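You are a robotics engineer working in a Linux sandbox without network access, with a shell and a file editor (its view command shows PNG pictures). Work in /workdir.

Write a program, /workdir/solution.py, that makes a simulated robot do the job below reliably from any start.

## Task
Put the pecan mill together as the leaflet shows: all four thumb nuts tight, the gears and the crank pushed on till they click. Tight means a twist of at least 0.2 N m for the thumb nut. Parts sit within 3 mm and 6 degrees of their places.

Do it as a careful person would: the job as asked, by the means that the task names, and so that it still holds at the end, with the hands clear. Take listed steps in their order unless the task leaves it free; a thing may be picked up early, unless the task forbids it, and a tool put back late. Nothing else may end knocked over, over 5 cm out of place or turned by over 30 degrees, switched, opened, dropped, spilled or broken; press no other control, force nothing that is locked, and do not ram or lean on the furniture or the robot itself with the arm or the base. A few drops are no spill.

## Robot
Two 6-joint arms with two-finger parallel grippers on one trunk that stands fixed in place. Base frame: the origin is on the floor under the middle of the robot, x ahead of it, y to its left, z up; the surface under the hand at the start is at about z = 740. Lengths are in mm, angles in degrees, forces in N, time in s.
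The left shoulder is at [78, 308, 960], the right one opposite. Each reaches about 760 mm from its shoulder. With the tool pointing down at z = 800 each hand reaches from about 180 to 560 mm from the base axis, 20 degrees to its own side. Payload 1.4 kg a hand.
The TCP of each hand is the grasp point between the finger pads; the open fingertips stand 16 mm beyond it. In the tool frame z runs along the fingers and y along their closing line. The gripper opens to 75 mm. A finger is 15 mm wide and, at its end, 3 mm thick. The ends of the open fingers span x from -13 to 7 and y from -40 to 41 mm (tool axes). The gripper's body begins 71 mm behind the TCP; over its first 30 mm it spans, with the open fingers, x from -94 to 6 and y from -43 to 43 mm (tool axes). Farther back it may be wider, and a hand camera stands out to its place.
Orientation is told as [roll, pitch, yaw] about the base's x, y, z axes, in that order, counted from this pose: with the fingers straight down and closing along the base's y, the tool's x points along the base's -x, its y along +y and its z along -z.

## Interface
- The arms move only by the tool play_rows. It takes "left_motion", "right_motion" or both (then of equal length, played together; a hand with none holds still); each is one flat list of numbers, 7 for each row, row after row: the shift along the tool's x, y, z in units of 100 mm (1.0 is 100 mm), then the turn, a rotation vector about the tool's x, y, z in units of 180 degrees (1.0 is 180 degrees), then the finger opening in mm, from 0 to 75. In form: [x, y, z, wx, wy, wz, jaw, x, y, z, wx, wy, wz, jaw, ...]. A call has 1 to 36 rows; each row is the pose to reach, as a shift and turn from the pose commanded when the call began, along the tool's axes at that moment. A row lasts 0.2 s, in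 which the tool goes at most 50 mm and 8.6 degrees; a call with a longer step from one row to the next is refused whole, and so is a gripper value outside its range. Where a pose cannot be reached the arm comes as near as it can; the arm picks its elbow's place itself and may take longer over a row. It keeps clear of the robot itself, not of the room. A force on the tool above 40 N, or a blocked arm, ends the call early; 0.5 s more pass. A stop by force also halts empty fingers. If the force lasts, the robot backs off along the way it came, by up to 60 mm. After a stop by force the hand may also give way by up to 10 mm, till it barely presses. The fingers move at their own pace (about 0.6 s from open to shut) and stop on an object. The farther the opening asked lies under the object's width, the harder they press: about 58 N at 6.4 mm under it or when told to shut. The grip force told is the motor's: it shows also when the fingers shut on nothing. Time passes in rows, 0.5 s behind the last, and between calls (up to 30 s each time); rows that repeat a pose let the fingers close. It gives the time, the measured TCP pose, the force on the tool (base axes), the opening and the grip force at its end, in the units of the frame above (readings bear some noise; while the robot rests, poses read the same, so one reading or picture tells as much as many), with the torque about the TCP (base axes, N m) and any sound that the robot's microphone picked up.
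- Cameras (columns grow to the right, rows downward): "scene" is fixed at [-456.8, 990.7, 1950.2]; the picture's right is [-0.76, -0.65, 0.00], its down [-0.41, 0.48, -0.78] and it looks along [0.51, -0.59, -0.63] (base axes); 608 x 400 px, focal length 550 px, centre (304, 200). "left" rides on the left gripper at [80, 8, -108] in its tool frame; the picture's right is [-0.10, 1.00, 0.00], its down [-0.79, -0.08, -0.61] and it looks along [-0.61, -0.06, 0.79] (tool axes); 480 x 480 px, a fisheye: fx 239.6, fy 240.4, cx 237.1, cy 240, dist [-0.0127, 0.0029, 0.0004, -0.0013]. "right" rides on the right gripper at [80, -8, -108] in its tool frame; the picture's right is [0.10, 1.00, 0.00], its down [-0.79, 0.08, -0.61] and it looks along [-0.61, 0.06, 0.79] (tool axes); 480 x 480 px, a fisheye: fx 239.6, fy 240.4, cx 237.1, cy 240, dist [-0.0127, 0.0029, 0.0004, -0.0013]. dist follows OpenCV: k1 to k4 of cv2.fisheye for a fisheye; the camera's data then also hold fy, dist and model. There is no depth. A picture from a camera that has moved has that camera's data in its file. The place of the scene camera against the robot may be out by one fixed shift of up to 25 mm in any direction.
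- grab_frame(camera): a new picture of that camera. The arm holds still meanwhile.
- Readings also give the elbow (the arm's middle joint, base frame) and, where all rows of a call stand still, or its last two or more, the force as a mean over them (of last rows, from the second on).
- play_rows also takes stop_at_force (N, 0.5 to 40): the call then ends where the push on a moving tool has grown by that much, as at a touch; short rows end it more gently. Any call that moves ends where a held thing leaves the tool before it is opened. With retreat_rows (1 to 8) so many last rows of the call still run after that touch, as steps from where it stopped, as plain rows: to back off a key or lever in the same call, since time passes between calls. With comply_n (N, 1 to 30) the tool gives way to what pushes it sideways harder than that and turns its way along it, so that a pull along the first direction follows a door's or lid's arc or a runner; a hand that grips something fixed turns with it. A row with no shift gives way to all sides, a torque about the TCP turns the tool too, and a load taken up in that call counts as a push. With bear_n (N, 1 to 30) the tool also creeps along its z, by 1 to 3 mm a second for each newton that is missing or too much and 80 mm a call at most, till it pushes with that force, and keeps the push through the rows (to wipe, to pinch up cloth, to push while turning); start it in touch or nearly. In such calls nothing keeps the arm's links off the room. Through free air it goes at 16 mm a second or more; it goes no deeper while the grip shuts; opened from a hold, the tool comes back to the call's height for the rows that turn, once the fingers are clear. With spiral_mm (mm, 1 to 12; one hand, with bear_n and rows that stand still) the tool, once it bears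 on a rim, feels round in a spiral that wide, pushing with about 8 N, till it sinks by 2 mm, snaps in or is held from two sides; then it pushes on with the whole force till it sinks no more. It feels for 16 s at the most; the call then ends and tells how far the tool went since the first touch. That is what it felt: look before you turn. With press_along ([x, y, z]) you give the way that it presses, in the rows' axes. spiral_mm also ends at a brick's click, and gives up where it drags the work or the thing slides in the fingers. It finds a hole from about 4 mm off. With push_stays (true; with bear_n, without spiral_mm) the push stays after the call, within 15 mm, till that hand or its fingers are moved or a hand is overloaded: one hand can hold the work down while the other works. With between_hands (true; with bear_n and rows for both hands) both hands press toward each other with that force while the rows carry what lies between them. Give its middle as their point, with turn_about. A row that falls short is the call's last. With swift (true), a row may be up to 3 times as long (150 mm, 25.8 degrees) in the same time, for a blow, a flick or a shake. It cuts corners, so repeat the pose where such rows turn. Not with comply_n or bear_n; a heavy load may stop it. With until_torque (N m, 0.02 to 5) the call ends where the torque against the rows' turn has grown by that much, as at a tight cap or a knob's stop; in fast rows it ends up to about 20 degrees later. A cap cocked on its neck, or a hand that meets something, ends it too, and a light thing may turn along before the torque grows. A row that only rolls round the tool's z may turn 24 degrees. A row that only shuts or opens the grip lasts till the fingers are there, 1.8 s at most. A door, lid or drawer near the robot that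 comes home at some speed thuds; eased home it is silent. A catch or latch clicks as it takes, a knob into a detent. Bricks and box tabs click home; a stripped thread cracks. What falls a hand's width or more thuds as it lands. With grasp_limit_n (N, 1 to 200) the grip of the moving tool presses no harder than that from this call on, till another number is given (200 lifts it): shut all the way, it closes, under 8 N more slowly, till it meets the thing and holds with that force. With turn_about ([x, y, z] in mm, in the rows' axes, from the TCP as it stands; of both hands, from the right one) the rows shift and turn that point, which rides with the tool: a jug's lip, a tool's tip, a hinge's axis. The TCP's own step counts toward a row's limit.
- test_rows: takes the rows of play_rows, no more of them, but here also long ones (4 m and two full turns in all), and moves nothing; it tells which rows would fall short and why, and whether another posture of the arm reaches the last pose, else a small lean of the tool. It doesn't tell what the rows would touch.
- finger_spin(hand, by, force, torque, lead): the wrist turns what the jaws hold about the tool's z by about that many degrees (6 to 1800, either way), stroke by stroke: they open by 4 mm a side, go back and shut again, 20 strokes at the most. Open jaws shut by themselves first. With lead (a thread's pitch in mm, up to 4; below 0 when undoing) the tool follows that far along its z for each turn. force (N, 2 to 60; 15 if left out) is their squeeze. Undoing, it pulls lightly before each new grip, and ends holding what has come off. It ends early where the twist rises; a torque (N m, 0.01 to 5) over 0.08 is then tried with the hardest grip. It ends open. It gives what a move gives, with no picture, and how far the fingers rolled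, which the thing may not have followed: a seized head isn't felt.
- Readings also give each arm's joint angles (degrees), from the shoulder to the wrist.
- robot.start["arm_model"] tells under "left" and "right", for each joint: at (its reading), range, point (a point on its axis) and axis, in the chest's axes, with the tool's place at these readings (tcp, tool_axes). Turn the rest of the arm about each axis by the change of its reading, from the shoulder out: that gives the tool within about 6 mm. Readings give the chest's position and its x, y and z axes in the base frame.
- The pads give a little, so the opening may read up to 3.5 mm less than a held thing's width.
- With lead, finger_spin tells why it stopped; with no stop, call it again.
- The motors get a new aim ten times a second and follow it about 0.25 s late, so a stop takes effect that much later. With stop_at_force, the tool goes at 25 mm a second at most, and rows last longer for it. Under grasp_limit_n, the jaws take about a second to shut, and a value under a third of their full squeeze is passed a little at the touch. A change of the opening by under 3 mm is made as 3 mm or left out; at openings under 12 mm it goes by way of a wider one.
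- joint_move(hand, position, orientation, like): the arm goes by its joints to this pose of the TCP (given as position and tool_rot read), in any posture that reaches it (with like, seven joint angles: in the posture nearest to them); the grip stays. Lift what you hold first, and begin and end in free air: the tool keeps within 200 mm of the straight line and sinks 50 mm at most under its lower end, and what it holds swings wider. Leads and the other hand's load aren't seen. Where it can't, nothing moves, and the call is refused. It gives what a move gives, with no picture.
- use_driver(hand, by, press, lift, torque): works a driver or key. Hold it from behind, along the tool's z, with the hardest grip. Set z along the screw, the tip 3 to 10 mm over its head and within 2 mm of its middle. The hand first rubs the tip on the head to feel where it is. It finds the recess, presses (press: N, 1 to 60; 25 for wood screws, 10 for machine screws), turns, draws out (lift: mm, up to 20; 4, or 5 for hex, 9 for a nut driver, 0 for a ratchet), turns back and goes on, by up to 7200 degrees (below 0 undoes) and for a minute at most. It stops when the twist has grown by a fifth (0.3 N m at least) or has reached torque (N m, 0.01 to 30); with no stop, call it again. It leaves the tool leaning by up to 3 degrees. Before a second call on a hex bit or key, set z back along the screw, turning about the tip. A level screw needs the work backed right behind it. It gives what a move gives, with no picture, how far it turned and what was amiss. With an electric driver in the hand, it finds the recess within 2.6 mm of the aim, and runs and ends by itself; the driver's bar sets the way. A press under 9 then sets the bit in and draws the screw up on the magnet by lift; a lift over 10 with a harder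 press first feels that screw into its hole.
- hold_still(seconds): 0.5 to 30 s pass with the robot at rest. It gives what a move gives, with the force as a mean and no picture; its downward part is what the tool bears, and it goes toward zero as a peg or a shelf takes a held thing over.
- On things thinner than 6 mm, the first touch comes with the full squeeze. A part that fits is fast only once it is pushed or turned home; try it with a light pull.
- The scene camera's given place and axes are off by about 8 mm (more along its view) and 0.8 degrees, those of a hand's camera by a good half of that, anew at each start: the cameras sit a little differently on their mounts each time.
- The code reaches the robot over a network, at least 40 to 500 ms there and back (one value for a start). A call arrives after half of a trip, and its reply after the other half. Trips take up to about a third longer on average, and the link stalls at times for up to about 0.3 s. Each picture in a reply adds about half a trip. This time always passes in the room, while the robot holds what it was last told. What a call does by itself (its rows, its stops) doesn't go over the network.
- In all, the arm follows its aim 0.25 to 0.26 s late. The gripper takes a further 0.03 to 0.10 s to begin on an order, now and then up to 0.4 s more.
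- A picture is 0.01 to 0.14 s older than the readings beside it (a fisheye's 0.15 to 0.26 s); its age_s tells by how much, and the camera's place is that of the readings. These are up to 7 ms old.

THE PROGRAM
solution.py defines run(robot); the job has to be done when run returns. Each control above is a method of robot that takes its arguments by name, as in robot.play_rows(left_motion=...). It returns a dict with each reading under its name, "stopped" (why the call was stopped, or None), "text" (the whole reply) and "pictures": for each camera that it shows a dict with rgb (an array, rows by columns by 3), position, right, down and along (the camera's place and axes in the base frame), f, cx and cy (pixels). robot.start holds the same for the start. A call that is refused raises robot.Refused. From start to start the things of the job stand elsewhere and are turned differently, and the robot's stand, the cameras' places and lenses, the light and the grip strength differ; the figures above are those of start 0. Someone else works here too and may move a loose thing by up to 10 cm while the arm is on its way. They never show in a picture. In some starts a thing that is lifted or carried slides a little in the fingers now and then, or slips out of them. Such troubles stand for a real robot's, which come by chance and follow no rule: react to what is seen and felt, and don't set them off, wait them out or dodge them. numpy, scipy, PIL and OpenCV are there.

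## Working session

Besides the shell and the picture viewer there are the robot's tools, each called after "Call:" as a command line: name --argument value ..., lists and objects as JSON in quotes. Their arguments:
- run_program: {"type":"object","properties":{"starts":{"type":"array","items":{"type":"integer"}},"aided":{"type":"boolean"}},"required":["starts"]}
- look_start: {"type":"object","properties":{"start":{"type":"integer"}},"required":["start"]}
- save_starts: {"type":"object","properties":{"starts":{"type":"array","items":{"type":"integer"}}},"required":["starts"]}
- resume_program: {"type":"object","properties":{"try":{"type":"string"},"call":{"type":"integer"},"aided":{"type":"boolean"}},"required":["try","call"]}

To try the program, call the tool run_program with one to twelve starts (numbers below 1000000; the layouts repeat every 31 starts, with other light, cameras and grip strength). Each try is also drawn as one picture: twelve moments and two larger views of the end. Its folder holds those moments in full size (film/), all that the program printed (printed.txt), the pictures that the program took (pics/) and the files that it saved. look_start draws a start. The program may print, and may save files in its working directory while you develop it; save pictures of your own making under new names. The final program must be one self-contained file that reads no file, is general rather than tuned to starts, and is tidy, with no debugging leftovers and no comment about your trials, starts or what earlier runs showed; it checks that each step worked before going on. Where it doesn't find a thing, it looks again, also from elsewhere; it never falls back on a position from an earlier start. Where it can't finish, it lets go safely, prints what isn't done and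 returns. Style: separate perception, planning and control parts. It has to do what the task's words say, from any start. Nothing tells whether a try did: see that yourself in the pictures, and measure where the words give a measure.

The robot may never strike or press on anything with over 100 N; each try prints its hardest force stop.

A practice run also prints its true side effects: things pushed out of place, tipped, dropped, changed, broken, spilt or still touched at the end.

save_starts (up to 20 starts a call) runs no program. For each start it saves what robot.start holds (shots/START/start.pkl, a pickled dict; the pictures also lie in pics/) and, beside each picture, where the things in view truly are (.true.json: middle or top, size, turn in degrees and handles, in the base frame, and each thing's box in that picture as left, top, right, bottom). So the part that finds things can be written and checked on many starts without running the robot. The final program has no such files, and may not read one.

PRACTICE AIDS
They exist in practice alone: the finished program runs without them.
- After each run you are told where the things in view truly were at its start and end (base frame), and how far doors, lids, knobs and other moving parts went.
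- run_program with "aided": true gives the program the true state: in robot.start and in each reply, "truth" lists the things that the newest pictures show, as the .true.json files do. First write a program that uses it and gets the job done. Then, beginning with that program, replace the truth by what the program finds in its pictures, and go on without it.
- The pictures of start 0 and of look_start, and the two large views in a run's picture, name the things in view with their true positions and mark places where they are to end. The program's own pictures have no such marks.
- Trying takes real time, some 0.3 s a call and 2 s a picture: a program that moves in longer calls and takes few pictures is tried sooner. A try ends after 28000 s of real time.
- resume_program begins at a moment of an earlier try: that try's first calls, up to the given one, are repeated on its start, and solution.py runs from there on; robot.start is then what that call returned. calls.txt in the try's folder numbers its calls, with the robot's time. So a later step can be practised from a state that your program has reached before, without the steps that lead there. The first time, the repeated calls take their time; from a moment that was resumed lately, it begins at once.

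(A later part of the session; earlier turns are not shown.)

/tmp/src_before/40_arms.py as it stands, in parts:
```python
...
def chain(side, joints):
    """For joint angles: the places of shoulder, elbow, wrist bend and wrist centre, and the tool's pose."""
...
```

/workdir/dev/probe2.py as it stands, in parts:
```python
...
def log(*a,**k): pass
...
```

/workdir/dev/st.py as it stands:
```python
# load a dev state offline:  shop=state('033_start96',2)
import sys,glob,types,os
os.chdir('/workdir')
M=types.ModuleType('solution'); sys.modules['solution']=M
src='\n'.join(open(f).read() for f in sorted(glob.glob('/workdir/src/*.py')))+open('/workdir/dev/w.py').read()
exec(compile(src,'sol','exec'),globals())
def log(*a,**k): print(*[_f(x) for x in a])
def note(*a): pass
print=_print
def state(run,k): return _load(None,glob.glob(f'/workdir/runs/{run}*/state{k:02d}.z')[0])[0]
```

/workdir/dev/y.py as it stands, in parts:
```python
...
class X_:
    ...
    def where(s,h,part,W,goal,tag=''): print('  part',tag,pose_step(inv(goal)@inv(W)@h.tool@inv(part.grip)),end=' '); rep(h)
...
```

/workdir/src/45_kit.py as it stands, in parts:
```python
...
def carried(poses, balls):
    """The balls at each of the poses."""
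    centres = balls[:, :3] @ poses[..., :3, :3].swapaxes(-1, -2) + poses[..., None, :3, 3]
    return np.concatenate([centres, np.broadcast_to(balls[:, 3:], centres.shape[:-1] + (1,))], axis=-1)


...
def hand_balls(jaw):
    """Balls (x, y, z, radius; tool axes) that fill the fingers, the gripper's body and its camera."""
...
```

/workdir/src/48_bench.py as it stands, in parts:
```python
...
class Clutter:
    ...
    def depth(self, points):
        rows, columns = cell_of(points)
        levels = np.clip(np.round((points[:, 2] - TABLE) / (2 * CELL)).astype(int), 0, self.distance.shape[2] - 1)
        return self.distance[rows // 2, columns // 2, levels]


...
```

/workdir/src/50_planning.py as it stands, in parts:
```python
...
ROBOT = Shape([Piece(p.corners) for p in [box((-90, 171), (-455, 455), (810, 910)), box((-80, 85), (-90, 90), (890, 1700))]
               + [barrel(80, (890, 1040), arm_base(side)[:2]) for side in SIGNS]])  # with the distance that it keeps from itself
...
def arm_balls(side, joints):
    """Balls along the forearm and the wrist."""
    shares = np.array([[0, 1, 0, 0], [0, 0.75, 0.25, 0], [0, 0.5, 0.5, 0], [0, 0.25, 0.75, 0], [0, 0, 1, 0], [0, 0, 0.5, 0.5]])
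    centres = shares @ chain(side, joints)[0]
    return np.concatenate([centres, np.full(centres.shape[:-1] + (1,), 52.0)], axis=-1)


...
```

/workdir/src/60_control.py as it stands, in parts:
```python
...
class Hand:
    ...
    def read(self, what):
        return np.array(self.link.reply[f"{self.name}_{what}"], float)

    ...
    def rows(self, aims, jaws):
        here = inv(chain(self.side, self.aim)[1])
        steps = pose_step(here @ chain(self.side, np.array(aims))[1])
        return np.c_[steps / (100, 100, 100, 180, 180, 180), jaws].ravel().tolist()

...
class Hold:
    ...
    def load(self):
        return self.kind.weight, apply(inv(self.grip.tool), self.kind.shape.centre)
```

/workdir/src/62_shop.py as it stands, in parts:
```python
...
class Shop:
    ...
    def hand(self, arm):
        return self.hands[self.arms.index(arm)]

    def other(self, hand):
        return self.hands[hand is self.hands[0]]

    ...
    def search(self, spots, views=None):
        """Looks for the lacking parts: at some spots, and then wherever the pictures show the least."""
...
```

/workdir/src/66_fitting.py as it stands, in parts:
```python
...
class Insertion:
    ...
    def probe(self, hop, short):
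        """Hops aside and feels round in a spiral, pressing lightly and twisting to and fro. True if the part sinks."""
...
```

```bash
cd /workdir; cat > dev/a1.py <<'E'
exec(open('dev/st.py').read())
import pickle,re
def allb(side,q,jaw): return np.concatenate([carried(chain(side,q)[1],hand_balls(jaw)),arm_balls(side,q)],axis=-2)
n=len(hand_balls(20))
def grp(i): return 'fing' if i<130 else 'body' if i<146 else 'wrist' if i<149 else 'stalk' if i<154 else 'cam' if i<156 else f'arm{i-156}'
D=[];B=[]
for f in sorted(glob.glob('runs/039_*/probe.pkl')):
    out,body=pickle.load(open(f,'rb')); D+=out; B+=body
res=[];other={}
for qa,wr,ja,jb,t in D:
    if 'left hand' in t: other['left']=other.get('left',0)+1; continue
    m=re.search(r'\(row (\d+): ([^;]*);',t)
    if not m: other['none']=other.get('none',0)+1; 
    elif 'other arm' not in m[2]: other[m[2]]=other.get(m[2],0)+1; continue
    r=int(m[1])-1 if m else 35
    if r<8: other['early']=other.get('early',0)+1; continue
    A=allb(1,qa,ja); b=allb(-1,wr[r],jb); d=cdist(A[:,:3],b[:,:3])-A[:,3:]-b[:,3]; i,j=np.unravel_index(d.argmin(),d.shape)
    res.append((d.min(),*sorted([grp(i),grp(j)]),bool(m)))
print(other,len(res))
from collections import defaultdict
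G=defaultdict(list)
for d,a,b,m in res: G[a,b].append(round(d))
for k in sorted(G): print(k,sorted(G[k]))
pickle.dump((D,B),open('data/probe_all.pkl','wb'))
E
python3 dev/a1.py
```

```text
{'none': 86, 'left': 12, 'joint 4 at its end (1 is at the shoulder)': 4, "the arm can't take that pose from this posture": 1} 423
('arm1', 'arm4') [-26]
('arm1', 'body') [-1]
('arm2', 'arm3') [-7]
('arm2', 'arm4') [19]
('arm2', 'arm5') [8, 15]
('arm2', 'body') [-15, 40]
('arm2', 'cam') [-26]
('arm2', 'fing') [-8, 19]
('arm3', 'arm4') [-26, -13, 15, 19, 22]
('arm3', 'arm5') [20, 26, 34, 36]
('arm3', 'body') [-23, -5, -2, 0, 5, 5, 18]
('arm3', 'cam') [-26, -6, -2, -1, 16]
('arm3', 'fing') [-24, -16, -10, -8, -5, -5, -3, -2, -2, 22]
('arm3', 'wrist') [8]
('arm4', 'arm4') [-6, 2]
('arm4', 'arm5') [-14, -11, 14, 16]
('arm4', 'body') [-8, -6, -4, -3, -2, -2, 3, 5, 7, 8, 9, 11, 33, 40, 45, 51]
('arm4', 'cam') [-25, -21, -14, -14, -11, -8, -3, 10]
('arm4', 'fing') [-16, -12, -5, -4, -3, -3, -2, 0, 1, 3, 9, 11, 12, 55]
('arm4', 'wrist') [-9, 35]
('arm5', 'arm5') [5, 32, 33, 33, 35, 36, 41]
('arm5', 'body') [-26, -16, -15, -14, -11, -11, -7, -5, -5, -3, -3, 9, 9, 11, 11, 13, 17, 21, 31, 34, 38, 41, 44, 45, 52]
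('arm5', 'cam') [-27, -26, -26, -26, -25, -24, -15, -14, -12, -5, -1, 9, 12, 22, 35, 49]
('arm5', 'fing') [-19, -16, -15, -14, -14, -14, -12, -12, -11, -11, -10, -10, -10, -9, -8, -8, -8, -7, -7, -4, -4, -1, -1, -1, 0, 0, 1, 2, 3, 6, 7, 10, 14, 16, 17, 17]
('arm5', 'wrist') [-6, -2, 17, 21, 41, 57]
('body', 'body') [-28, -27, -27, -27, -27, -27, -27, -27, -26, -26, -26, -26, -26, -26, -26, -25, -25, -25, -23, -21, -21, -19, -18, -18, -16, -6, 8, 9, 19, 19, 20, 24, 32, 78]
('body', 'cam') [-27, -27, -27, -27, -26, -26, -26, -26, -26, -26, -26, -26, -26, -25, -25, -25, -25, -25, -25, -25, -25, -7, -1, 0, 3, 4, 6, 6, 7, 9, 18, 33, 36, 38, 46]
('body', 'fing') [-28, -27, -26, -26, -26, -25, -25, -25, -23, -22, -21, -21, -20, -20, -20, -19, -19, -19, -18, -18, -18, -18, -17, -17, -17, -17, -16, -16, -15, -15, -15, -14, -14, -13, -13, -13, -12, -10, -10, -9, -8, -6, -5, -5, -5, -3, 0, 3, 5, 5, 9, 19, 21, 22, 26, 27, 29, 31, 39, 45, 60, 75]
('body', 'stalk') [-27, -22]
('body', 'wrist') [-28, -27, -25, -25, -12, -12, -10, -9, -8, -7, -4, -3, -1, 0, 1, 1, 1, 3, 11, 12, 18, 36, 42, 42, 45, 48]
('cam', 'cam') [-26, -26, -1]
('cam', 'fing') [-27, -26, -26, -26, -26, -26, -26, -25, -25, -25, -25, -23, -15, -14, -7, 12, 18, 20, 29]
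('cam', 'stalk') [-26, -21, -6]
('cam', 'wrist') [-26, -25, -24, -20, -9, -7, 3, 12, 15, 24]
('fing', 'fing') [-16, -15, -6, -4, -2]
('fing', 'wrist') [-28, -28, -27, -27, -27, -27, -27, -27, -27, -26, -26, -26, -26, -26, -25, -25, -25, -25, -25, -25, -24, -24, -23, -22, -21, -21, -21, -16, -10, -8, -5, -4, -2, -1, 1, 2, 5, 6, 6, 14, 19, 23, 32, 51, 53]
```

```bash
cd /workdir; cat > dev/a2.py <<'E'
exec(open('dev/st.py').read())
import pickle,re
from scipy.optimize import least_squares
D,B=pickle.load(open('data/probe_all.pkl','rb'))
S=[]
for qa,wr,ja,jb,t in D:
    if 'left hand' in t: continue
    m=re.search(r'\(row (\d+): ([^;]*);',t)
    if m and 'other arm' not in m[2]: continue
    r=int(m[1])-1 if m else 36
    if r<8: continue
    S.append((qa,wr,r))
QA=np.array([s[0] for s in S]); R=np.array([s[2] for s in S]); WR=np.array([s[1] for s in S]); hit=R<36
Qb=np.array([(s[1][s[2]]+s[1][s[2]-1])/2 if s[2]<36 else s[1][35] for s in S])
def pts(side,q,p):
    L,T=chain(side,q)
    extra=np.array([[p[0],0,p[1]],[p[2],0,p[3]]])@T[...,:3,:3].swapaxes(-1,-2)+T[...,None,:3,3]
    P=np.concatenate([L,extra],axis=-2)
    s=np.linspace(0,1,9)[:,None]
    return P[...,:-1,None,:]*(1-s)+P[...,1:,None,:]*s   # n,5 seg,9,3
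def f(p,qa=QA,qb=Qb,full=False):
    a=pts(1,qa,p); b=pts(-1,qb,p); r=p[4:9]
    d=np.linalg.norm(a[:,:,None,:,None]-b[:,None,:,None,:],axis=-1).min(axis=(3,4))-r[:,None]-r
    return d if full else d.min(axis=(1,2))
def res(p): 
    d=f(p); return np.where(hit,d,np.minimum(d,0))
for p0 in ([-44,-100,0,0,55,55,55,45,30],[0,-100,0,-20,55,55,55,45,30],[-44,-80,-44,-40,55,55,55,45,45]):
    o=least_squares(res,p0,loss='soft_l1',f_scale=3); e=res(o.x)
    print(o.x.round(1),np.percentile(e[hit],[0,2,10,50,90,98,100]).round(1),np.sort(e[~hit])[:5].round(1))
    d=f(o.x,full=True).reshape(len(S),-1); k=d.argmin(1)
    for kk in np.unique(k[hit]): print('  ',divmod(kk,5),np.sort(e[hit&(k==kk)]).round().astype(int))
E
python3 dev/a2.py
```

```text
[-58.1 -65.7  19.9 -26.4  79.8  64.8  65.5  21.4  19.7] [-55.9 -39.2 -19.7   0.9  35.8  60.6  90.3] [-52.5 -34.2 -33.7 -27.2 -20.9]
   (np.int64(0), np.int64(2)) [0]
   (np.int64(1), np.int64(1)) [-32]
   (np.int64(1), np.int64(2)) [-35 -31  -4  -4   2   8   9  14]
   (np.int64(1), np.int64(4)) [4]
   (np.int64(2), np.int64(0)) [-4  5]
   (np.int64(2), np.int64(1)) [-51 -42 -29 -18 -17 -13 -12 -12 -11 -10  -9  -8  -7  -6  -4  -2  -2  -2  -2   1   1   2   2   3   4   5   5   6   8   8   9   9  13  15  23  31  42  80  85]
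   (np.int64(2), np.int64(2)) [-56 -51 -49 -44 -42 -38 -37 -31 -24 -24 -23 -22 -22 -18 -15 -14 -14 -12 -12 -11 -10  -9  -8  -8  -7  -7  -7  -7  -6  -6  -5  -5  -4  -4  -4  -3  -3  -2  -2  -2  -2  -1  -1   0   0   0   1   1   1   2   2   2   2   3   4   4   6   6   7   7   8   9
   9   9  10  10  11  11  11  12  14  14  15  17  19  19  19  33  34  35  35  35  39  42  50  54  54  59  67  90]
   (np.int64(2), np.int64(3)) [-19  -1  10  13  17  24  24  37  39  45  53  76]
   (np.int64(2), np.int64(4)) [-23 -21 -18 -11  -8  -1   0   3   6   6   8   8  10  10  13  13  13  16  17  18  21  22  31  36  36  37  37  39  41  41  50  51  53  57  59  64]
   (np.int64(3), np.int64(1)) [-11  -7  -7  -3  -1   3  15]
   (np.int64(3), np.int64(2)) [-21 -19 -15 -15 -11 -10 -10  -9  -8  -7  -5  -5  -4  -3  -2  -1  -1  -1  -1   0   0   1   1   1   1   2   2   3   3   3   3   3   6   7   8   9  11  13  17  18]
   (np.int64(3), np.int64(3)) [-3  3]
   (np.int64(3), np.int64(4)) [-30 -26 -23 -19 -17  -4  -1   1  10  12  17  20  21  25  26  26  31  40  55  76]
   (np.int64(4), np.int64(1)) [-7  0  0  1  1  4  7  8 10 12 13]
   (np.int64(4), np.int64(2)) [-37 -37 -31 -31 -21 -18 -17 -15 -14 -13  -9  -7  -7  -6  -6  -5  -5  -5  -5  -4  -4  -3  -3  -3  -3  -3  -2  -2  -2  -1  -1  -1   0   0   1   1   1   2   3   3   4   7   8   8  10  13  13  15  17  29  44  46]
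   (np.int64(4), np.int64(3)) [-35 -31 -24 -17 -16   0  42]
   (np.int64(4), np.int64(4)) [-33 -14  -6   4   5   9  17  29]
[  71.1 -106.2  -21.   -13.8   81.1   62.3   66.8   -6.1   11.9] [-58.5 -40.5 -19.8   1.8  31.9  50.5  99.8] [-51.3 -35.3 -33.2 -32.2 -31.3]
   (np.int64(0), np.int64(2)) [-3]
   (np.int64(1), np.int64(1)) [-27]
   (np.int64(1), np.int64(2)) [-33 -29  -2   3  10]
   (np.int64(1), np.int64(4)) [9 9]
   (np.int64(2), np.int64(0)) [-6  2 16]
   (np.int64(2), np.int64(1)) [-50 -40 -28 -17 -16 -12 -11  -9  -8  -7  -6  -4  -2  -1  -1  -1   2   2   3   3   4   4   5   7   9   9   9  10  10  14  24  27]
   (np.int64(2), np.int64(2)) [-59 -53 -51 -46 -44 -41 -40 -34 -27 -26 -25 -25 -24 -21 -17 -17 -17 -15 -14 -14 -14 -13 -12 -12 -11 -10 -10 -10  -9  -9  -9  -9  -9  -8  -7  -7  -7  -7  -6  -6  -6  -5  -5  -4  -4  -4  -3  -3  -2  -2  -2  -2  -1  -1  -1  -1  -1   0   0   0   1   1
   1   2   2   3   3   4   4   4   5   5   5   7   7   7   8   8   8   9   9  10  10  10  10  10  11  11  12  13  15  15  16  16  16  17  19  19  20  21  29  29  30  32  33  33  35  36  40  47  51  53  78]
   (np.int64(2), np.int64(4)) [-20 -13 -12 -11  -8  -7  -6  -6  -6  -4  -3  -3  -3  -2  -2  -1  -1   0   1   1   1   4   4   5   5   5   6   7  10  12  13  13  14  14  14  15  17  20  21  22  25  25  25  27  27  28  29  29  30  32  35  36  36  38  38  39  39  39  40  40  41  41
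  44  46  46  48  48  49  49  50  51  54  60 100]
   (np.int64(4), np.int64(1)) [-19 -14  -8  -5  -3  -3   0   4   4   8   9  10  20  23  24]
   (np.int64(4), np.int64(2)) [-33 -27 -27 -26 -26 -24 -23 -23 -23 -22 -21 -21 -21 -19 -16 -15 -15 -14 -13 -13 -13 -13 -12 -11 -10  -9  -9  -9  -9  -8  -7  -7  -7  -5  -5  -5  -5  -4  -3  -3  -2  -2   0   1   1   1   2   2   3   3   3   3   4   4   4   4   4   4   5   5   8   9
  10  10  11  11  12  12  13  13  14  14  14  14  15  16  17  18  21  30  30]
   (np.int64(4), np.int64(4)) [-12 -11  -9  -9  -4  -1   0   7  22  29]
[ 22.1 -23.6 -58.9 -59.6  34.3  65.   65.4 -10.4  18.6] [-55.8 -40.1 -18.2   1.   35.5  60.1  90.4] [-52.7 -35.7 -31.  -21.  -19.1]
   (np.int64(1), np.int64(1)) [-32]
   (np.int64(1), np.int64(2)) [-35 -31  -4  -4   1   8   9  11  14]
   (np.int64(1), np.int64(4)) [4]
   (np.int64(2), np.int64(1)) [-51 -42 -29 -19 -17 -13 -12 -12 -11 -10  -9  -8  -8  -6  -4  -3  -2  -2  -2  -2   0   1   1   2   2   4   4   5   6   7   7   9   9  10  13  14  20  23  31  41  80  85]
   (np.int64(2), np.int64(2)) [-56 -51 -49 -44 -41 -38 -37 -31 -24 -23 -23 -22 -22 -18 -15 -14 -14 -12 -12 -11 -10  -9  -8  -7  -7  -7  -7  -6  -6  -6  -5  -5  -4  -4  -4  -3  -2  -2  -1  -1  -1  -1   0   0   0   1   1   2   2   2   2   2   3   3   4   4   6   7   7   7   8   9
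   9  10  10  10  11  11  11  12  14  14  15  18  19  19  20  33  34  35  35  35  38  39  42  50  54  54  59  68  90]
   (np.int64(2), np.int64(4)) [-25 -22 -21 -17 -12 -11 -10  -9  -2  -1  -1   0   0   5   5   6   8   8   9  11  12  13  13  13  15  15  16  18  20  21  21  22  25  28  30  35  36  37  38  39  39  40  40  45  50  50  51  51  55  58  62  75]
   (np.int64(4), np.int64(1)) [-15 -10  -9  -8  -5  -2  -1  -1   0   3   3   5   7   7  10  13  14]
   (np.int64(4), np.int64(2)) [-40 -38 -34 -32 -23 -22 -22 -20 -18 -16 -16 -15 -15 -14 -12 -12 -12 -11 -11 -11 -10  -9  -8  -8  -8  -7  -7  -7  -6  -6  -6  -6  -6  -5  -5  -4  -4  -4  -4  -4  -4  -3  -3  -3  -3  -3  -3  -2  -2  -2  -2  -1  -1  -1  -1  -1   0   0   1   1   1   1
   1   2   2   2   3   3   3   3   3   4   4   4   5   6   6   7   7   7   8   9  11  11  12  12  13  14  15  18  18  29  45  46]
   (np.int64(4), np.int64(4)) [-33 -27 -23 -18 -16 -15 -14  -6  -5  -4  -3   1   4   5   6   8   9   9  10  19  21  23  24  26  29  33  40  45  54  76]
```

```bash
cd /workdir; cat > dev/a3.py <<'E'
exec(open('dev/a2.py').read().split("def pts")[0])
names=['sh','ua','el','f1','f2','f3','wb','w1','wc','h1','h2','h3','tcp','c1','c2','c3']
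def P(side,q):
    L,T=chain(side,q)
    W=np.array([[1,0,0,0],[.5,.5,0,0],[0,1,0,0],[0,.75,.25,0],[0,.5,.5,0],[0,.25,.75,0],[0,0,1,0],[0,0,.5,.5],[0,0,0,1]])
    ex=np.array([[-44,0,-120],[-44,0,-80],[-22,0,-40],[0,0,0],[0,0,-160],[0,0,-110],[0,0,-60]])
    return np.concatenate([W@L,ex@T[...,:3,:3].swapaxes(-1,-2)+T[...,None,:3,3]],axis=-2)
A=P(1,QA); Bq=P(-1,WR)
d=np.linalg.norm(A[:,None,:,None]-Bq[:,:,None,:],axis=-1)  # n,36,i,j
free=(np.arange(36)[None]<R[:,None])&(np.arange(36)[None]>=6)
lo=np.where(free[...,None,None],d,1e9).min(axis=(0,1))
print('min distance in free rows (rows: left, cols: right)'); print('    '+' '.join(f'{n:>4}' for n in names))
for n,r in zip(names,lo): print(f'{n:>4}',' '.join(f'{v:4.0f}' for v in r))
dh=d[np.flatnonzero(hit),R[hit]]
m=(dh-lo).reshape(len(dh),-1)
print(np.percentile(m.min(1),[0,10,25,50,75,90,100]))
E
python3 dev/a3.py
```

```text
min distance in free rows (rows: left, cols: right)
      sh   ua   el   f1   f2   f3   wb   w1   wc   h1   h2   h3  tcp   c1   c2   c3
  sh  566  491  431  404  385  358  325  311  300  341  343  344  313  308  313  325
  ua  472  410  352  316  289  275  265  248  234  247  265  276  271  209  227  254
  el  374  341  250  210  183  175  170  164  149  181  212  195  188  140  179  181
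  f1  330  293  232  183  146  129  142  151  138  158  171  150  142  121  152  144
  f2  294  242  180  167  130  104  112  133  107  131  147  123  113  113  129  130
  f3  267  198  135  115  127  113  113  117  104  112  130  122   82   97  106  116
  wb  246  167  110   81   89   78   98   94   83   85  103   97   61   79   97   94
  w1  222  179  144  117   95   94  113  110   88  102   92  101   61   85  100   95
  wc  201  174  143  138  113  102   97   96   77   81   82   86   54   90   89   84
  h1  236  193  146  126  110  104  101   93   90   83   65   49   31   73   68   40
  h2  270  206  140  109   98   97   96   93   86   67   50   21   23   57   40   16
  h3  313  238  148  116   90   79   77   79   65   46   33    7    4   30   34   11
 tcp  338  239  168  128   84   61   67   55   56   23   14    6   11   26   13    7
  c1  231  155  136  105  108  105  101   76   61   71   77   60   33   57   82   68
  c2  267  186  152  126  103   98   86   90   75   64   57   23   16   44   68   41
  c3  306  225  150  130  105   85   81   86   75   55   30    7   18   55   37   16
[-12.5  -4.4   0.9   8.1  11.8  14.6  19.7]
```

```bash
cd /workdir; cat > dev/a4.py <<'E'
exec(open('dev/a3.py').read().split("print('min")[0])
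from scipy.optimize import least_squares
dh=d[np.arange(len(R)),np.minimum(R,35)]; dp=d[np.arange(len(R)),np.minimum(R,35)-1]; dm=(dh+dp)/2
n=len(names); hand=np.arange(n)>=9
rng=np.random.default_rng(0)
def model(p,dd,T=2.):
    r=p[:n]; x=dd-r[:,None]-r+np.where(hand[:,None]&hand,p[n],0)
    x=x.reshape(len(x),-1); m=x.min(1,keepdims=True); return m[:,0]-T*np.log(np.exp(-(x-m)/T).sum(1))
def res(p,T):
    e=model(p,dm,T); return np.where(hit,e,np.minimum(e,0))
best=[]
for t in range(12):
    p=np.r_[rng.uniform(20,60,n),rng.uniform(0,60)]
    for T in (10,4,1): o=least_squares(res,p,args=(T,),loss='soft_l1',f_scale=3); p=o.x
    best.append((o.cost,p))
for c,p in sorted(best,key=lambda b:b[0])[:4]:
    e=res(p,.1); print(round(c),dict(zip(names+['hh'],p.round().astype(int).tolist())),np.percentile(e[hit],[0,2,10,50,90,98,100]).round())
# worst cases
p=sorted(best,key=lambda b:b[0])[0][1]; e=res(p,.1)
for k in np.argsort(-e)[:6]:
    print(round(e[k]),R[k],QA[k].round(),WR[k,R[k]].round(),[t for qa,wr,ja,jb,t in D if qa is S[k][0]][0][-150:])
E
python3 dev/a4.py
```

```text
12621 {'sh': 202, 'ua': 110, 'el': 81, 'f1': -139, 'f2': -254, 'f3': 64, 'wb': 47, 'w1': 69, 'wc': 62, 'h1': -122, 'h2': 40, 'h3': -170, 'tcp': 3, 'c1': -188, 'c2': 58, 'c3': 37, 'hh': 256} [-50. -29. -17.   2.  29.  55.  79.]
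12621 {'sh': 202, 'ua': 110, 'el': 81, 'f1': -237, 'f2': -441, 'f3': 64, 'wb': 47, 'w1': 69, 'wc': 62, 'h1': -239, 'h2': 40, 'h3': -506, 'tcp': 3, 'c1': -791, 'c2': 58, 'c3': 37, 'hh': 380} [-50. -29. -17.   2.  29.  55.  79.]
12621 {'sh': 202, 'ua': 110, 'el': 81, 'f1': 8, 'f2': -208, 'f3': 64, 'wb': 47, 'w1': 69, 'wc': 62, 'h1': -213, 'h2': 40, 'h3': -111, 'tcp': 3, 'c1': -206, 'c2': 58, 'c3': 37, 'hh': 315} [-50. -29. -17.   2.  29.  55.  79.]
12621 {'sh': 202, 'ua': 110, 'el': 81, 'f1': -1479, 'f2': -2009, 'f3': 64, 'wb': 47, 'w1': 69, 'wc': 62, 'h1': -90, 'h2': 40, 'h3': -199, 'tcp': 3, 'c1': -166, 'c2': 58, 'c3': 37, 'hh': 268} [-50. -29. -17.   2.  29.  55.  79.]
79 10 [ 49.  36.  65.  55. 134.  66.] [  4.  15. 130. -67.  32. -85.] 31, 32, 33, 34, 35, 36 (row 11: the arm would meet the other arm; short by 6.0 mm and 325.0 degrees; another posture of the arm reaches the last pose)
69 19 [ 54.  35.  97.  48. 139.  31.] [ 15.  28. 119. -54.  54.  69.] , 31, 32, 33, 34, 35, 36 (row 20: the arm would meet the other arm; short by 4.0 mm and 0.0 degrees; another posture of the arm reaches the last pose)
65 10 [ 60.  18. 112.   7. 173.  90.] [  17.   19.  132.  -74.   63. -108.] fall short: row 11, 36 (row 11: the arm would meet the other arm; short by 6.0 mm and 320.0 degrees; another posture of the arm reaches the last pose)
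62 17 [ 46.  48.  82.   0. 155. -74.] [  6.  41.  93. -30.  43.  98.] , 31, 32, 33, 34, 35, 36 (row 18: the arm would meet the other arm; short by 4.0 mm and 0.0 degrees; another posture of the arm reaches the last pose)
57 23 [ 45.  30. 106.  16.  93.  97.] [ 22.  23.  86.  52.  56. -39.] , 31, 32, 33, 34, 35, 36 (row 24: the arm would meet the other arm; short by 4.0 mm and 1.0 degrees; another posture of the arm reaches the last pose)
57 12 [ 56.  70.  37.  54. 142. -12.] [ -4.  12. 111.   2.  88.  63.]  31, 32, 33, 34, 35, 36 (row 13: the arm would meet the other arm; short by 12.0 mm and 1.0 degrees; another posture of the arm reaches the last pose)
```

```bash
cd /workdir; cat > dev/a5.py <<'E'
exec(open('dev/st.py').read())
import pickle,re
from collections import Counter
D,B=pickle.load(open('data/probe_all.pkl','rb'))
C=Counter(); rows=[]; fr=[]
def allb(side,q,jaw): return np.concatenate([carried(chain(side,q)[1],hand_balls(jaw)),arm_balls(side,q)],axis=-2)
def grp(i): return 'fing' if i<130 else 'body' if i<146 else 'wrist' if i<149 else 'stalk' if i<154 else 'cam' if i<156 else f'arm{i-156}'
for way,t in B:
    m=re.search(r'\(row (\d+): ([^;]*);',t); C[m[2] if m else t[:30]]+=1
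    r=int(m[1])-1 if m else 36
    b=allb(1,way,20); d=ROBOT.depth(b[...,:3].reshape(-1,3)).reshape(b.shape[:2])-b[...,3]
    if m and 'joint' not in m[2] and "can't" not in m[2]: rows.append((m[2][-18:],round(d[r].min()),grp(d[r].argmin()),r,way[r].round(),b[r,d[r].argmin(),:3].round(),chain(1,way[r])[0][3].round()))
    fr.append(d[6:r].min() if r>6 else 99)
print(C); print(np.percentile(fr,[0,5,10,25,50]))
for r in sorted(rows,key=lambda r:-r[1])[:40]: print(*r)
E
python3 dev/a5.py; grep -h STOP runs/03[6-8]_*/log.txt | cut -c1-260 | head -40
```

```text
Counter({'every row is in reach': 193, "the arm would meet the robot's body": 73, 'joint 4 at its end (1 is at the shoulder)': 7, 'joint 6 at its end (1 is at the shoulder)': 6, "the arm can't take that pose from this posture": 1})
[-118.5  -62.   -39.2  -23.5   -1.4]
t the robot's body 2 cam 34 [-87. -13. 138.  76.  35.  -1.] [ 104.  337. 1064.] [  69.  470. 1058.]
t the robot's body 0 fing 16 [ 50.  26. 116.  47.  68. -23.] [172.  74. 810.] [266.  55. 967.]
t the robot's body -1 fing 34 [ 28.  42. 120.  67.  90. -47.] [171. 272. 810.] [301. 173. 893.]
t the robot's body -2 fing 34 [ 43.  55. 113.  17.  14.  77.] [170. -54. 813.] [312.  67. 813.]
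t the robot's body -3 body 27 [ 19.  50. 133.  53.   8.  46.] [185. 176. 803.] [256. 233. 839.]
t the robot's body -3 fing 28 [ 56.  12. 124.  21.  52. -35.] [169. -40. 863.] [ 239.   36. 1015.]
t the robot's body -4 fing 33 [ -8.  26. 130.  63. 108. -71.] [168. 411. 833.] [300. 332. 938.]
t the robot's body -4 fing 34 [ 33.  42. 116.  52.  30.  51.] [168.  25. 850.] [317. 132. 886.]
t the robot's body -6 fing 26 [ 37.  -1. 135.  57.  95.  22.] [167. 199. 862.] [ 234.  167. 1026.]
t the robot's body -7 fing 27 [ 41.  13. 125.  56.  45. -97.] [165.  80. 854.] [ 264.  125. 1003.]
t the robot's body -8 fing 34 [-37.  25. 126.  64. 115. 101.] [164. 433. 821.] [269. 458. 955.]
t the robot's body -8 wrist 22 [ 49.  52. 125.  46.  93. -43.] [201. 143. 785.] [224. 113. 826.]
t the robot's body -9 fing 34 [  8.  47. 118.  79.  71.  79.] [163. 192. 833.] [326. 260. 887.]
t the robot's body -9 body 32 [ 10.  52. 135.  83. 150. -10.] [179. 334. 840.] [243. 269. 873.]
t the robot's body -9 fing 28 [ 21.  52. 112.  78.  40.  15.] [163. 111. 859.] [330. 195. 869.]
t the robot's body -12 cam 22 [-57.  45. 124.  37.  11. -47.] [181. 409. 807.] [214. 534. 853.]
t the robot's body -13 fing 28 [ -5.  20. 132.  63. 109. -32.] [159. 381. 848.] [297. 320. 958.]
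t the robot's body -13 cam 33 [ 13.  24. 137.  48.  37. -66.] [180. 291. 846.] [283. 247. 924.]
t the robot's body -13 fing 29 [  27.   -5.  146.   45.   39. -102.] [164. 135. 901.] [230. 212. 997.]
t the robot's body -13 body 31 [-114.   70.  122.   70.   37.   36.] [ 62. 459. 828.] [-22. 486. 786.]
t the robot's body -14 body 34 [ 31.  28. 150.  40. 146. -67.] [174. 282. 832.] [206. 213. 893.]
t the robot's body -15 body 35 [  20.   24.  136.   61.   91. -107.] [173. 232. 899.] [264. 227. 935.]
t the robot's body -15 cam 27 [-13. -48. 146.  72.  11.  -1.] [  41.  239. 1047.] [ 144.  320. 1088.]
t the robot's body -15 body 32 [ 52.   2. 145.  -1.  52. -37.] [173.  69. 908.] [218.  98. 990.]
t the robot's body -17 cam 23 [-28.  56. 119.  50.  42. -49.] [170. 376. 805.] [296. 428. 817.]
t the robot's body -18 fing 33 [ 54.  -2. 143.  34.  89. -26.] [165. 149. 886.] [188. 123. 998.]
t the robot's body -19 cam 25 [-31.  49. 123.  73.  56. -39.] [143. 395. 913.] [269. 427. 870.]
t the robot's body -21 body 35 [-49.  38. 127.  65.  65.   7.] [167. 408. 878.] [221. 487. 901.]
t the robot's body -22 fing 33 [-21.  44. 133.  68. 169.  28.] [160. 445. 876.] [254. 376. 878.]
t the robot's body -22 fing 32 [ 42. -14. 149.  45.  82. -90.] [159. 183. 893.] [ 187.  184. 1011.]
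t the robot's body -22 body 27 [ 61.  28. 118.  73. 110. -20.] [166.  97. 897.] [196.  49. 968.]
t the robot's body -23 body 24 [-74.  23. 135.  56.  50.  28.] [142. 449. 886.] [124. 522. 937.]
t the robot's body -24 cam 20 [-43.  33. 126.  40.  46. -43.] [169. 435. 835.] [269. 495. 907.]
t the robot's body -24 fing 35 [-88.  30. 125.  63.  56. -32.] [149. 431. 843.] [ 71. 565. 934.]
t the robot's body -24 fing 35 [ 69.   5. 125.  44. 105.  38.] [153.  52. 892.] [ 161.   43. 1038.]
t the robot's body -24 fing 31 [ 47.  24. 125.  16.  35.  16.] [149. -30. 860.] [280.  65. 951.]
t the robot's body -24 fing 30 [ -9.  43. 130.  79. 139. -16.] [148. 433. 886.] [276. 332. 895.]
t the robot's body -24 cam 26 [-10.  45. 124.  70.  35. -59.] [169. 331. 878.] [305. 344. 877.]
t the robot's body -27 fing 34 [ 18.  18. 127.  70.  74.   7.] [146. 202. 872.] [295. 223. 982.]
t the robot's body -27 fing 28 [-98.  19. 136.  76.  61.   1.] [ 83. 422. 892.] [ 31. 504. 966.]
  371   STOP left at [8.4 53.8 52.1 42.4 66.5 -48.2] rows [12.2 58.8 59.3 21.6 85.0 -9.6] [4.6 67.9 42.7 63.5 49.3 -84.0] [stopped in row 8 (left hand): the held thing left the tool; the commanded pose is now the measured one]
 1905 DEVSTOP time
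 1910 DEVSTOP time
  855   STOP right at [42.9 21.0 94.8 22.8 83.0 -12.6] rows [44.1 43.5 80.7 36.5 72.5 -37.3] [42.7 40.4 95.0 22.3 83.0 -12.2] [stopped in row 26 (right hand): the held thing left the tool; the commanded pose is now the measured one]
  955   STOP right at [48.5 32.9 77.2 10.5 85.0 2.4] rows [46.0 37.6 94.9 20.2 89.7 -11.9] [47.5 36.2 80.4 15.2 89.5 8.1] [stopped in row 33 (right hand): the held thing left the tool; the commanded pose is now the measured one]
 1904 DEVSTOP time
 1714   STOP right at [-24.8 -5.4 122.5 62.2 98.3 -52.2] rows [-42.4 -0.7 106.5 67.6 87.8 -18.9] [-2.1 8.7 140.6 18.4 58.4 -77.0] [stops so far: 1, the hardest at 44 N stopped in row 12 (right hand): the force on the tool passed its limit at 44 N (the readings
 1718   STOP right at [-18.4 -7.2 126.1 61.4 104.6 -62.2] rows [-22.5 -4.3 124.5 57.9 94.3 -54.8] [-2.1 8.7 140.6 18.4 58.4 -77.0] [stops so far: 2, the hardest at 46 N stopped in row 6 (right hand): the force on the tool passed its limit at 46 N (the readings
 1723   STOP right at [-14.8 -7.7 128.2 61.0 108.3 -67.2] rows [-16.6 -5.8 127.9 56.7 99.6 -64.1] [-2.1 8.7 140.6 18.4 58.4 -77.0] [stops so far: 3, the hardest at 46 N stopped in row 6 (right hand): the force on the tool passed its limit at 46 N (the readings
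 1728   STOP right at [-11.6 -8.0 130.1 60.6 111.4 -69.8] rows [-13.3 -6.3 129.8 56.3 102.9 -68.6] [-2.1 8.7 140.6 18.4 58.4 -77.0] [stops so far: 4, the hardest at 48 N stopped in row 6 (right hand): the force on the tool passed its limit at 48 N (the reading
 1728 DEVSTOP troubles
 1909 DEVSTOP time
  102   STOP left at [33.8 -51.0 148.5 29.2 85.6 -2.8] rows [44.5 -17.5 123.9 41.9 96.4 -99.2] [32.3 -51.9 150.6 30.8 83.9 -4.9] [left hand out of reach, approached as far as the arm can: row 35 (row 35: the arm would meet the robot's body; short by 8.0 mm and
 1905 DEVSTOP time
 1564   STOP left at [42.9 32.2 68.2 14.1 69.3 -44.9] rows [58.0 62.0 31.1 32.9 57.3 -0.3] [46.2 27.9 78.3 -2.5 79.7 -56.1] [stopped in row 25 (right hand): the held thing left the tool; the commanded pose is now the measured one]
 1575   STOP right at [-20.4 2.6 96.8 60.6 65.1 33.1] rows [-45.0 -4.7 104.6 70.5 90.5 -14.6] [13.7 24.8 83.3 48.7 31.2 98.6] [right hand out of reach, approached as far as the arm can: row 14 (row 14: the arm would meet the other arm; short by 29.0 mm and 5.0
 1903 DEVSTOP time
  140   STOP right at [12.8 -59.0 148.9 44.4 69.8 -25.3] rows [40.1 -30.7 136.0 42.9 92.7 -96.9] [10.0 -61.4 150.2 45.5 67.2 -19.7] [right hand out of reach, approached as far as the arm can: row 18 (row 18: the arm would meet the robot's body; short by 3.0 mm
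  333   STOP right at [21.2 2.9 135.5 12.5 85.5 70.4] rows [30.1 -6.2 133.6 19.8 91.3 73.8] [19.5 9.3 141.1 31.5 100.3 66.4] [stops so far: 1 stopped in row 20 (right hand): the arm was blocked; the commanded pose is now the measured one]
  343   STOP right at [21.8 -3.2 129.1 22.3 103.9 65.8] rows [23.1 0.4 130.3 26.6 106.0 68.0] [19.5 9.3 141.1 31.5 99.4 66.4] [stops so far: 2, the hardest at 54 N stopped in row 5 (right hand): the force on the tool passed its limit at 54 N (the readings are 
  344   STOP right at [20.6 -3.3 129.5 21.6 101.7 65.4] rows [21.2 -0.7 131.3 23.6 102.8 66.6] [19.5 9.3 141.1 31.5 99.4 67.3] [stops so far: 3, the hardest at 54 N stopped in row 6 (right hand): the force on the tool passed its limit at 53 N (the readings are
  346   STOP right at [19.8 -3.5 130.0 20.9 100.3 65.1] rows [20.3 -0.8 131.6 23.0 101.0 66.2] [19.5 9.3 141.1 31.5 99.4 67.3] [stops so far: 4, the hardest at 54 N stopped in row 6 (right hand): the force on the tool passed its limit at 53 N (the readings are
  348   STOP right at [19.6 -3.6 130.2 20.6 99.9 64.9] rows [19.8 -0.9 132.0 22.5 100.2 65.9] [19.8 9.3 141.1 31.5 99.4 67.3] [stops so far: 5, the hardest at 54 N stopped in row 6 (right hand): the force on the tool passed its limit at 51 N (the readings are 
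  349   STOP right at [19.6 -3.8 130.5 20.2 99.7 65.0] rows [19.6 -1.0 132.2 22.1 99.8 65.8] [20.0 9.3 141.1 31.5 99.9 67.3] [stops so far: 6, the hardest at 54 N stopped in row 6 (right hand): the force on the tool passed its limit at 50 N (the readings are f
  305   STOP right at [-15.8 64.2 36.0 38.9 95.5 -16.8] rows [-17.6 37.8 89.9 -1.6 92.4 5.3] [-15.5 64.2 33.9 39.5 95.8 -17.1] [stops so far: 1 stopped in row 9 (right hand): the arm was blocked; the commanded pose is now the measured one]
 2446   STOP right at [55.6 31.7 118.3 -31.2 125.4 14.5] rows [52.7 30.8 114.9 -42.1 128.1 14.4] [52.2 30.6 114.4 -44.1 128.6 14.4] [right hand out of reach, approached as far as the arm can: row 1 (row 1: the arm would meet the other arm; short by 5.0 mm and 
 2505   STOP right at [57.4 35.5 123.9 -50.3 128.2 7.5] rows [53.0 33.7 120.0 -61.1 128.4 8.1] [52.5 33.5 119.5 -62.6 128.7 8.1] [stops so far: 1, the hardest at 40 N stopped in row 2 (right hand): the force on the tool passed its limit at 40 N (the readings a
 2510   STOP left at [23.3 12.1 113.6 7.8 60.1 -38.8] rows [26.3 17.7 114.9 31.3 53.7 -36.8] [23.6 13.7 110.1 12.9 59.5 -40.1] [stops so far: 2, the hardest at 40 N stopped in row 10 (left hand): the arm was blocked; the commanded pose is now the measured one]
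  115   STOP left at [44.2 -56.9 150.1 28.2 109.2 15.9] rows [-9.1 -43.0 143.8 35.6 58.8 -34.5] [41.5 -53.6 151.4 35.8 106.0 13.9] [left hand out of reach, approached as far as the arm can: row 28 (row 28: the arm would meet the robot's body; short by 22.0 mm 
  575   STOP left at [1.0 10.5 112.8 10.1 90.7 4.6] rows [1.1 22.9 113.3 9.9 90.8 4.8] [37.1 10.2 104.8 41.2 107.1 36.2] [stopped in row 7 (left hand): the held thing left the tool; the commanded pose is now the measured one]
 1578 DEVSTOP troubles
  532   STOP right at [34.2 20.1 124.1 4.4 74.5 -23.9] rows [31.7 18.6 125.6 6.4 79.9 -24.5] [34.7 20.5 123.8 3.7 74.0 -23.5] [right hand out of reach, approached as far as the arm can: row 6 (row 6: the arm would meet the other arm; short by 3.0 mm and 1.0 de
  111   STOP left at [25.4 -66.0 148.2 52.8 78.8 -30.1] rows [47.1 -38.0 139.2 47.5 96.3 -90.9] [19.9 -74.2 151.3 54.9 74.4 -12.7] [left hand out of reach, approached as far as the arm can: row 15 (row 15: the arm would meet the robot's body; short by 3.0 mm a
  537   STOP left at [22.1 32.3 85.4 54.1 71.3 -58.7] rows [22.2 32.8 86.0 53.5 71.9 -58.3] [22.2 33.1 86.7 52.6 71.9 -58.3] [left hand out of reach, approached as far as the arm can: row 2 (row 2: the arm would meet the other arm; short by 3.0 mm and 0.0 degr
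  568   STOP left at [22.3 32.2 85.1 54.5 71.5 -58.4] rows [22.3 32.9 85.5 54.1 71.2 -59.3] [22.3 33.2 86.4 52.9 71.2 -59.3] [left hand out of reach, approached as far as the arm can: row 2 (row 2: the arm would meet the other arm; short by 4.0 mm and 1.0 degr
  605   STOP left at [22.2 34.4 87.8 50.1 71.3 -58.9] rows [22.4 34.6 88.2 49.6 71.2 -58.4] [22.4 34.7 88.4 49.3 71.2 -58.4] [left hand out of reach, approached as far as the arm can: row 1 (row 1: the arm would meet the other arm; short by 3.0 mm and 0.0 degr
 3605 DEVSTOP time
 2208   STOP right at [54.3 51.0 45.3 81.2 86.7 -51.2] rows [53.3 51.0 44.8 82.2 88.6 -50.6] [53.3 51.7 44.8 82.6 87.7 -50.6] [stopped in row 21 (right hand): the held thing left the tool; the commanded pose is now the measured one]
 2488   STOP right at [23.3 37.1 69.8 71.4 89.7 91.5] rows [24.1 33.3 75.3 68.9 88.0 107.6] [24.5 33.3 75.3 68.9 88.0 107.6] [stopped in row 24 (right hand): the held thing left the tool; the commanded pose is now the measured one]
 3300 DEVSTOP troubles
```

```bash
cd /workdir; for f in runs/03[3-8]_*/log.txt; do grep -n -E "no longer in|held thing left|SLID" $f | sed "s|^|$(basename $(dirname $f)) |" | sed 's/rows \[.*\] \[stop/[stop/' | cut -c1-170; done
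```

```text
034_start101 104:  690   STOP right at [54.4 38.1 118.5 -18.3 115.2 26.4] [stops so far: 1 stopped in row 5 (right hand): the held thing left the tool; the commanded pose
034_start101 105:  696 TROUBLE the right arm stopped: stopped in row 5 (right hand): the held thing left the tool; the commanded pose is now the measured one @slide_box_h
034_start104 96:  520   STOP left at [14.8 36.2 147.8 -55.3 52.8 20.6] [stopped in row 30 (left hand): the held thing left the tool; the commanded pose is now the measure
034_start104 97:  526 TROUBLE the left arm stopped: stopped in row 30 (left hand): the held thing left the tool; the commanded pose is now the measured one @slide_box_hom
034_start96 78:  638   STOP right at [64.5 48.3 96.1 -0.7 130.6 64.9] [stopped in row 33 (right hand): the held thing left the tool; the commanded pose is now the measure
034_start97 57:  301   held 0.39 SLID [2.9 2.2 -3.2 -0.5 -10.4 0.1] w 3.4
034_start98 637: 2314   STOP left at [28.0 -9.0 130.4 28.4 91.2 3.4] [stopped in row 22 (left hand): the held thing left the tool; the commanded pose is now the measured 
034_start98 640: 2324   STOP left at [32.5 -6.9 127.5 33.5 108.0 32.3] [stopped in row 18 (left hand): the held thing left the tool; the commanded pose is now the measure
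034_start98 643: 2334   STOP left at [32.1 -7.8 128.2 32.6 106.5 29.9] [stopped in row 18 (left hand): the held thing left the tool; the commanded pose is now the measure
034_start98 648: 2354   STOP left at [32.4 -6.7 127.5 33.2 108.2 32.5] [stopped in row 18 (left hand): the held thing left the tool; the commanded pose is now the measure
034_start98 655: 2385   STOP left at [32.0 -7.7 128.5 32.1 106.2 28.3] [stopped in row 18 (left hand): the held thing left the tool; the commanded pose is now the measure
037_start100 35:  371   STOP left at [8.4 53.8 52.1 42.4 66.5 -48.2] [stopped in row 8 (left hand): the held thing left the tool; the commanded pose is now the measured o
037_start100 36:  371 TROUBLE the left arm stopped: stopped in row 8 (left hand): the held thing left the tool; the commanded pose is now the measured one @stand_mill>mov
037_start100 268: 1491   held 0.68 SLID [-7.0 0.4 -2.7 1.0 24.6 -1.0] w 24.1
037_start102 126:  855   STOP right at [42.9 21.0 94.8 22.8 83.0 -12.6] [stopped in row 26 (right hand): the held thing left the tool; the commanded pose is now the measu
037_start102 127:  855 TROUBLE the right arm stopped: stopped in row 26 (right hand): the held thing left the tool; the commanded pose is now the measured one @trials>fet
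037_start102 143:  955   STOP right at [48.5 32.9 77.2 10.5 85.0 2.4] [stopped in row 33 (right hand): the held thing left the tool; the commanded pose is now the measure
037_start102 144:  955 TROUBLE the right arm stopped: stopped in row 33 (right hand): the held thing left the tool; the commanded pose is now the measured one @trials>fet
037_start103 177:  988   held 0.63 SLID [0.2 6.9 23.1 -2.4 9.7 -4.0] w 9.0
037_start104 219: 1632   held 0.72 SLID [5.1 -0.2 -9.1 0.5 -3.5 0.2] w 24.0
037_start104 225: 1679   held 0.81 SLID [-8.3 0.7 0.5 1.6 10.7 -3.0] w 24.2
037_start105 241: 1708   held 0.75 SLID [-5.6 -0.5 0.8 -0.8 6.4 -0.1] w 9.1
037_start95 263: 1557   held 0.68 SLID [-0.9 -0.7 -3.6 -0.9 12.6 -0.3] w 9.0
037_start97 219: 1181   held 0.85 SLID [-1.9 -0.0 -0.5 -0.1 14.6 0.1] w 24.1
037_start99 305: 1564   STOP left at [42.9 32.2 68.2 14.1 69.3 -44.9] [stopped in row 25 (right hand): the held thing left the tool; the commanded pose is now the measure
038_start107 62:  355   held 0.57 SLID [3.4 0.3 3.6 1.0 -14.3 0.9] w 3.2
038_start110 165:  575   STOP left at [1.0 10.5 112.8 10.1 90.7 4.6] [stopped in row 7 (left hand): the held thing left the tool; the commanded pose is now the measured o
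038_start110 166:  575 TROUBLE the left arm stopped: stopped in row 7 (left hand): the held thing left the tool; the commanded pose is now the measured one @put_in>insert
038_start110 177:  623   held 0.82 SLID [0.8 2.3 2.9 -1.6 0.0 -0.8] w 9.2
038_start110 366: 1406   held 0.69 SLID [2.1 0.3 -4.2 0.2 -5.3 -0.8] w 25.5
038_start110 368: 1416   held 0.59 SLID [-10.4 1.3 18.6 -1.8 0.8 -0.6] w 25.5
038_start110 374: 1435   held 0.66 SLID [-10.1 2.2 17.5 -1.6 -5.6 -0.9] w 25.5
038_start110 380: 1464   held 0.59 SLID [-9.4 -2.0 10.0 0.3 15.0 2.6] w 25.5
038_start110 388: 1506   held 0.67 SLID [-2.7 -0.6 9.6 -0.5 -6.0 1.0] w 25.3
038_start110 396: 1539   held 0.5 SLID [3.3 0.3 -0.4 -3.8 -9.7 4.1] w 25.3
038_start110 402: 1567   held 0.6 SLID [-8.5 5.1 8.1 -3.9 -11.3 -2.9] w 25.3
038_start113 39:  333   held 0.53 SLID [5.0 0.8 4.5 -0.4 -20.9 -0.3] w 3.2
038_start117 14:  278   held 0.25 SLID [-8.7 -0.0 -1.7 3.5 -27.5 1.5] w 2.8
038_start118 339: 1655   held 0.74 SLID [-2.7 -0.3 -12.9 -0.2 -7.3 0.8] w 23.9
038_start118 462: 2208   STOP right at [54.3 51.0 45.3 81.2 86.7 -51.2] [stopped in row 21 (right hand): the held thing left the tool; the commanded pose is now the measu
038_start118 520: 2488   STOP right at [23.3 37.1 69.8 71.4 89.7 91.5] [stopped in row 24 (right hand): the held thing left the tool; the commanded pose is now the measur
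038_start118 597: 2845   held 0.3 SLID [-2.7 -0.6 -15.2 1.5 -1.9 4.9] w 18.7
038_start118 600: 2859   held 0.4 SLID [15.3 -0.1 -17.7 -0.6 -11.4 -0.4] w 18.7
038_start118 638: 3013   held 0.26 SLID [5.2 -1.2 8.1 5.5 -13.9 3.0] w 18.7
038_start118 668: 3150   held 0.53 SLID [-3.1 0.4 6.2 0.6 -6.6 -2.2] w 19.2
```

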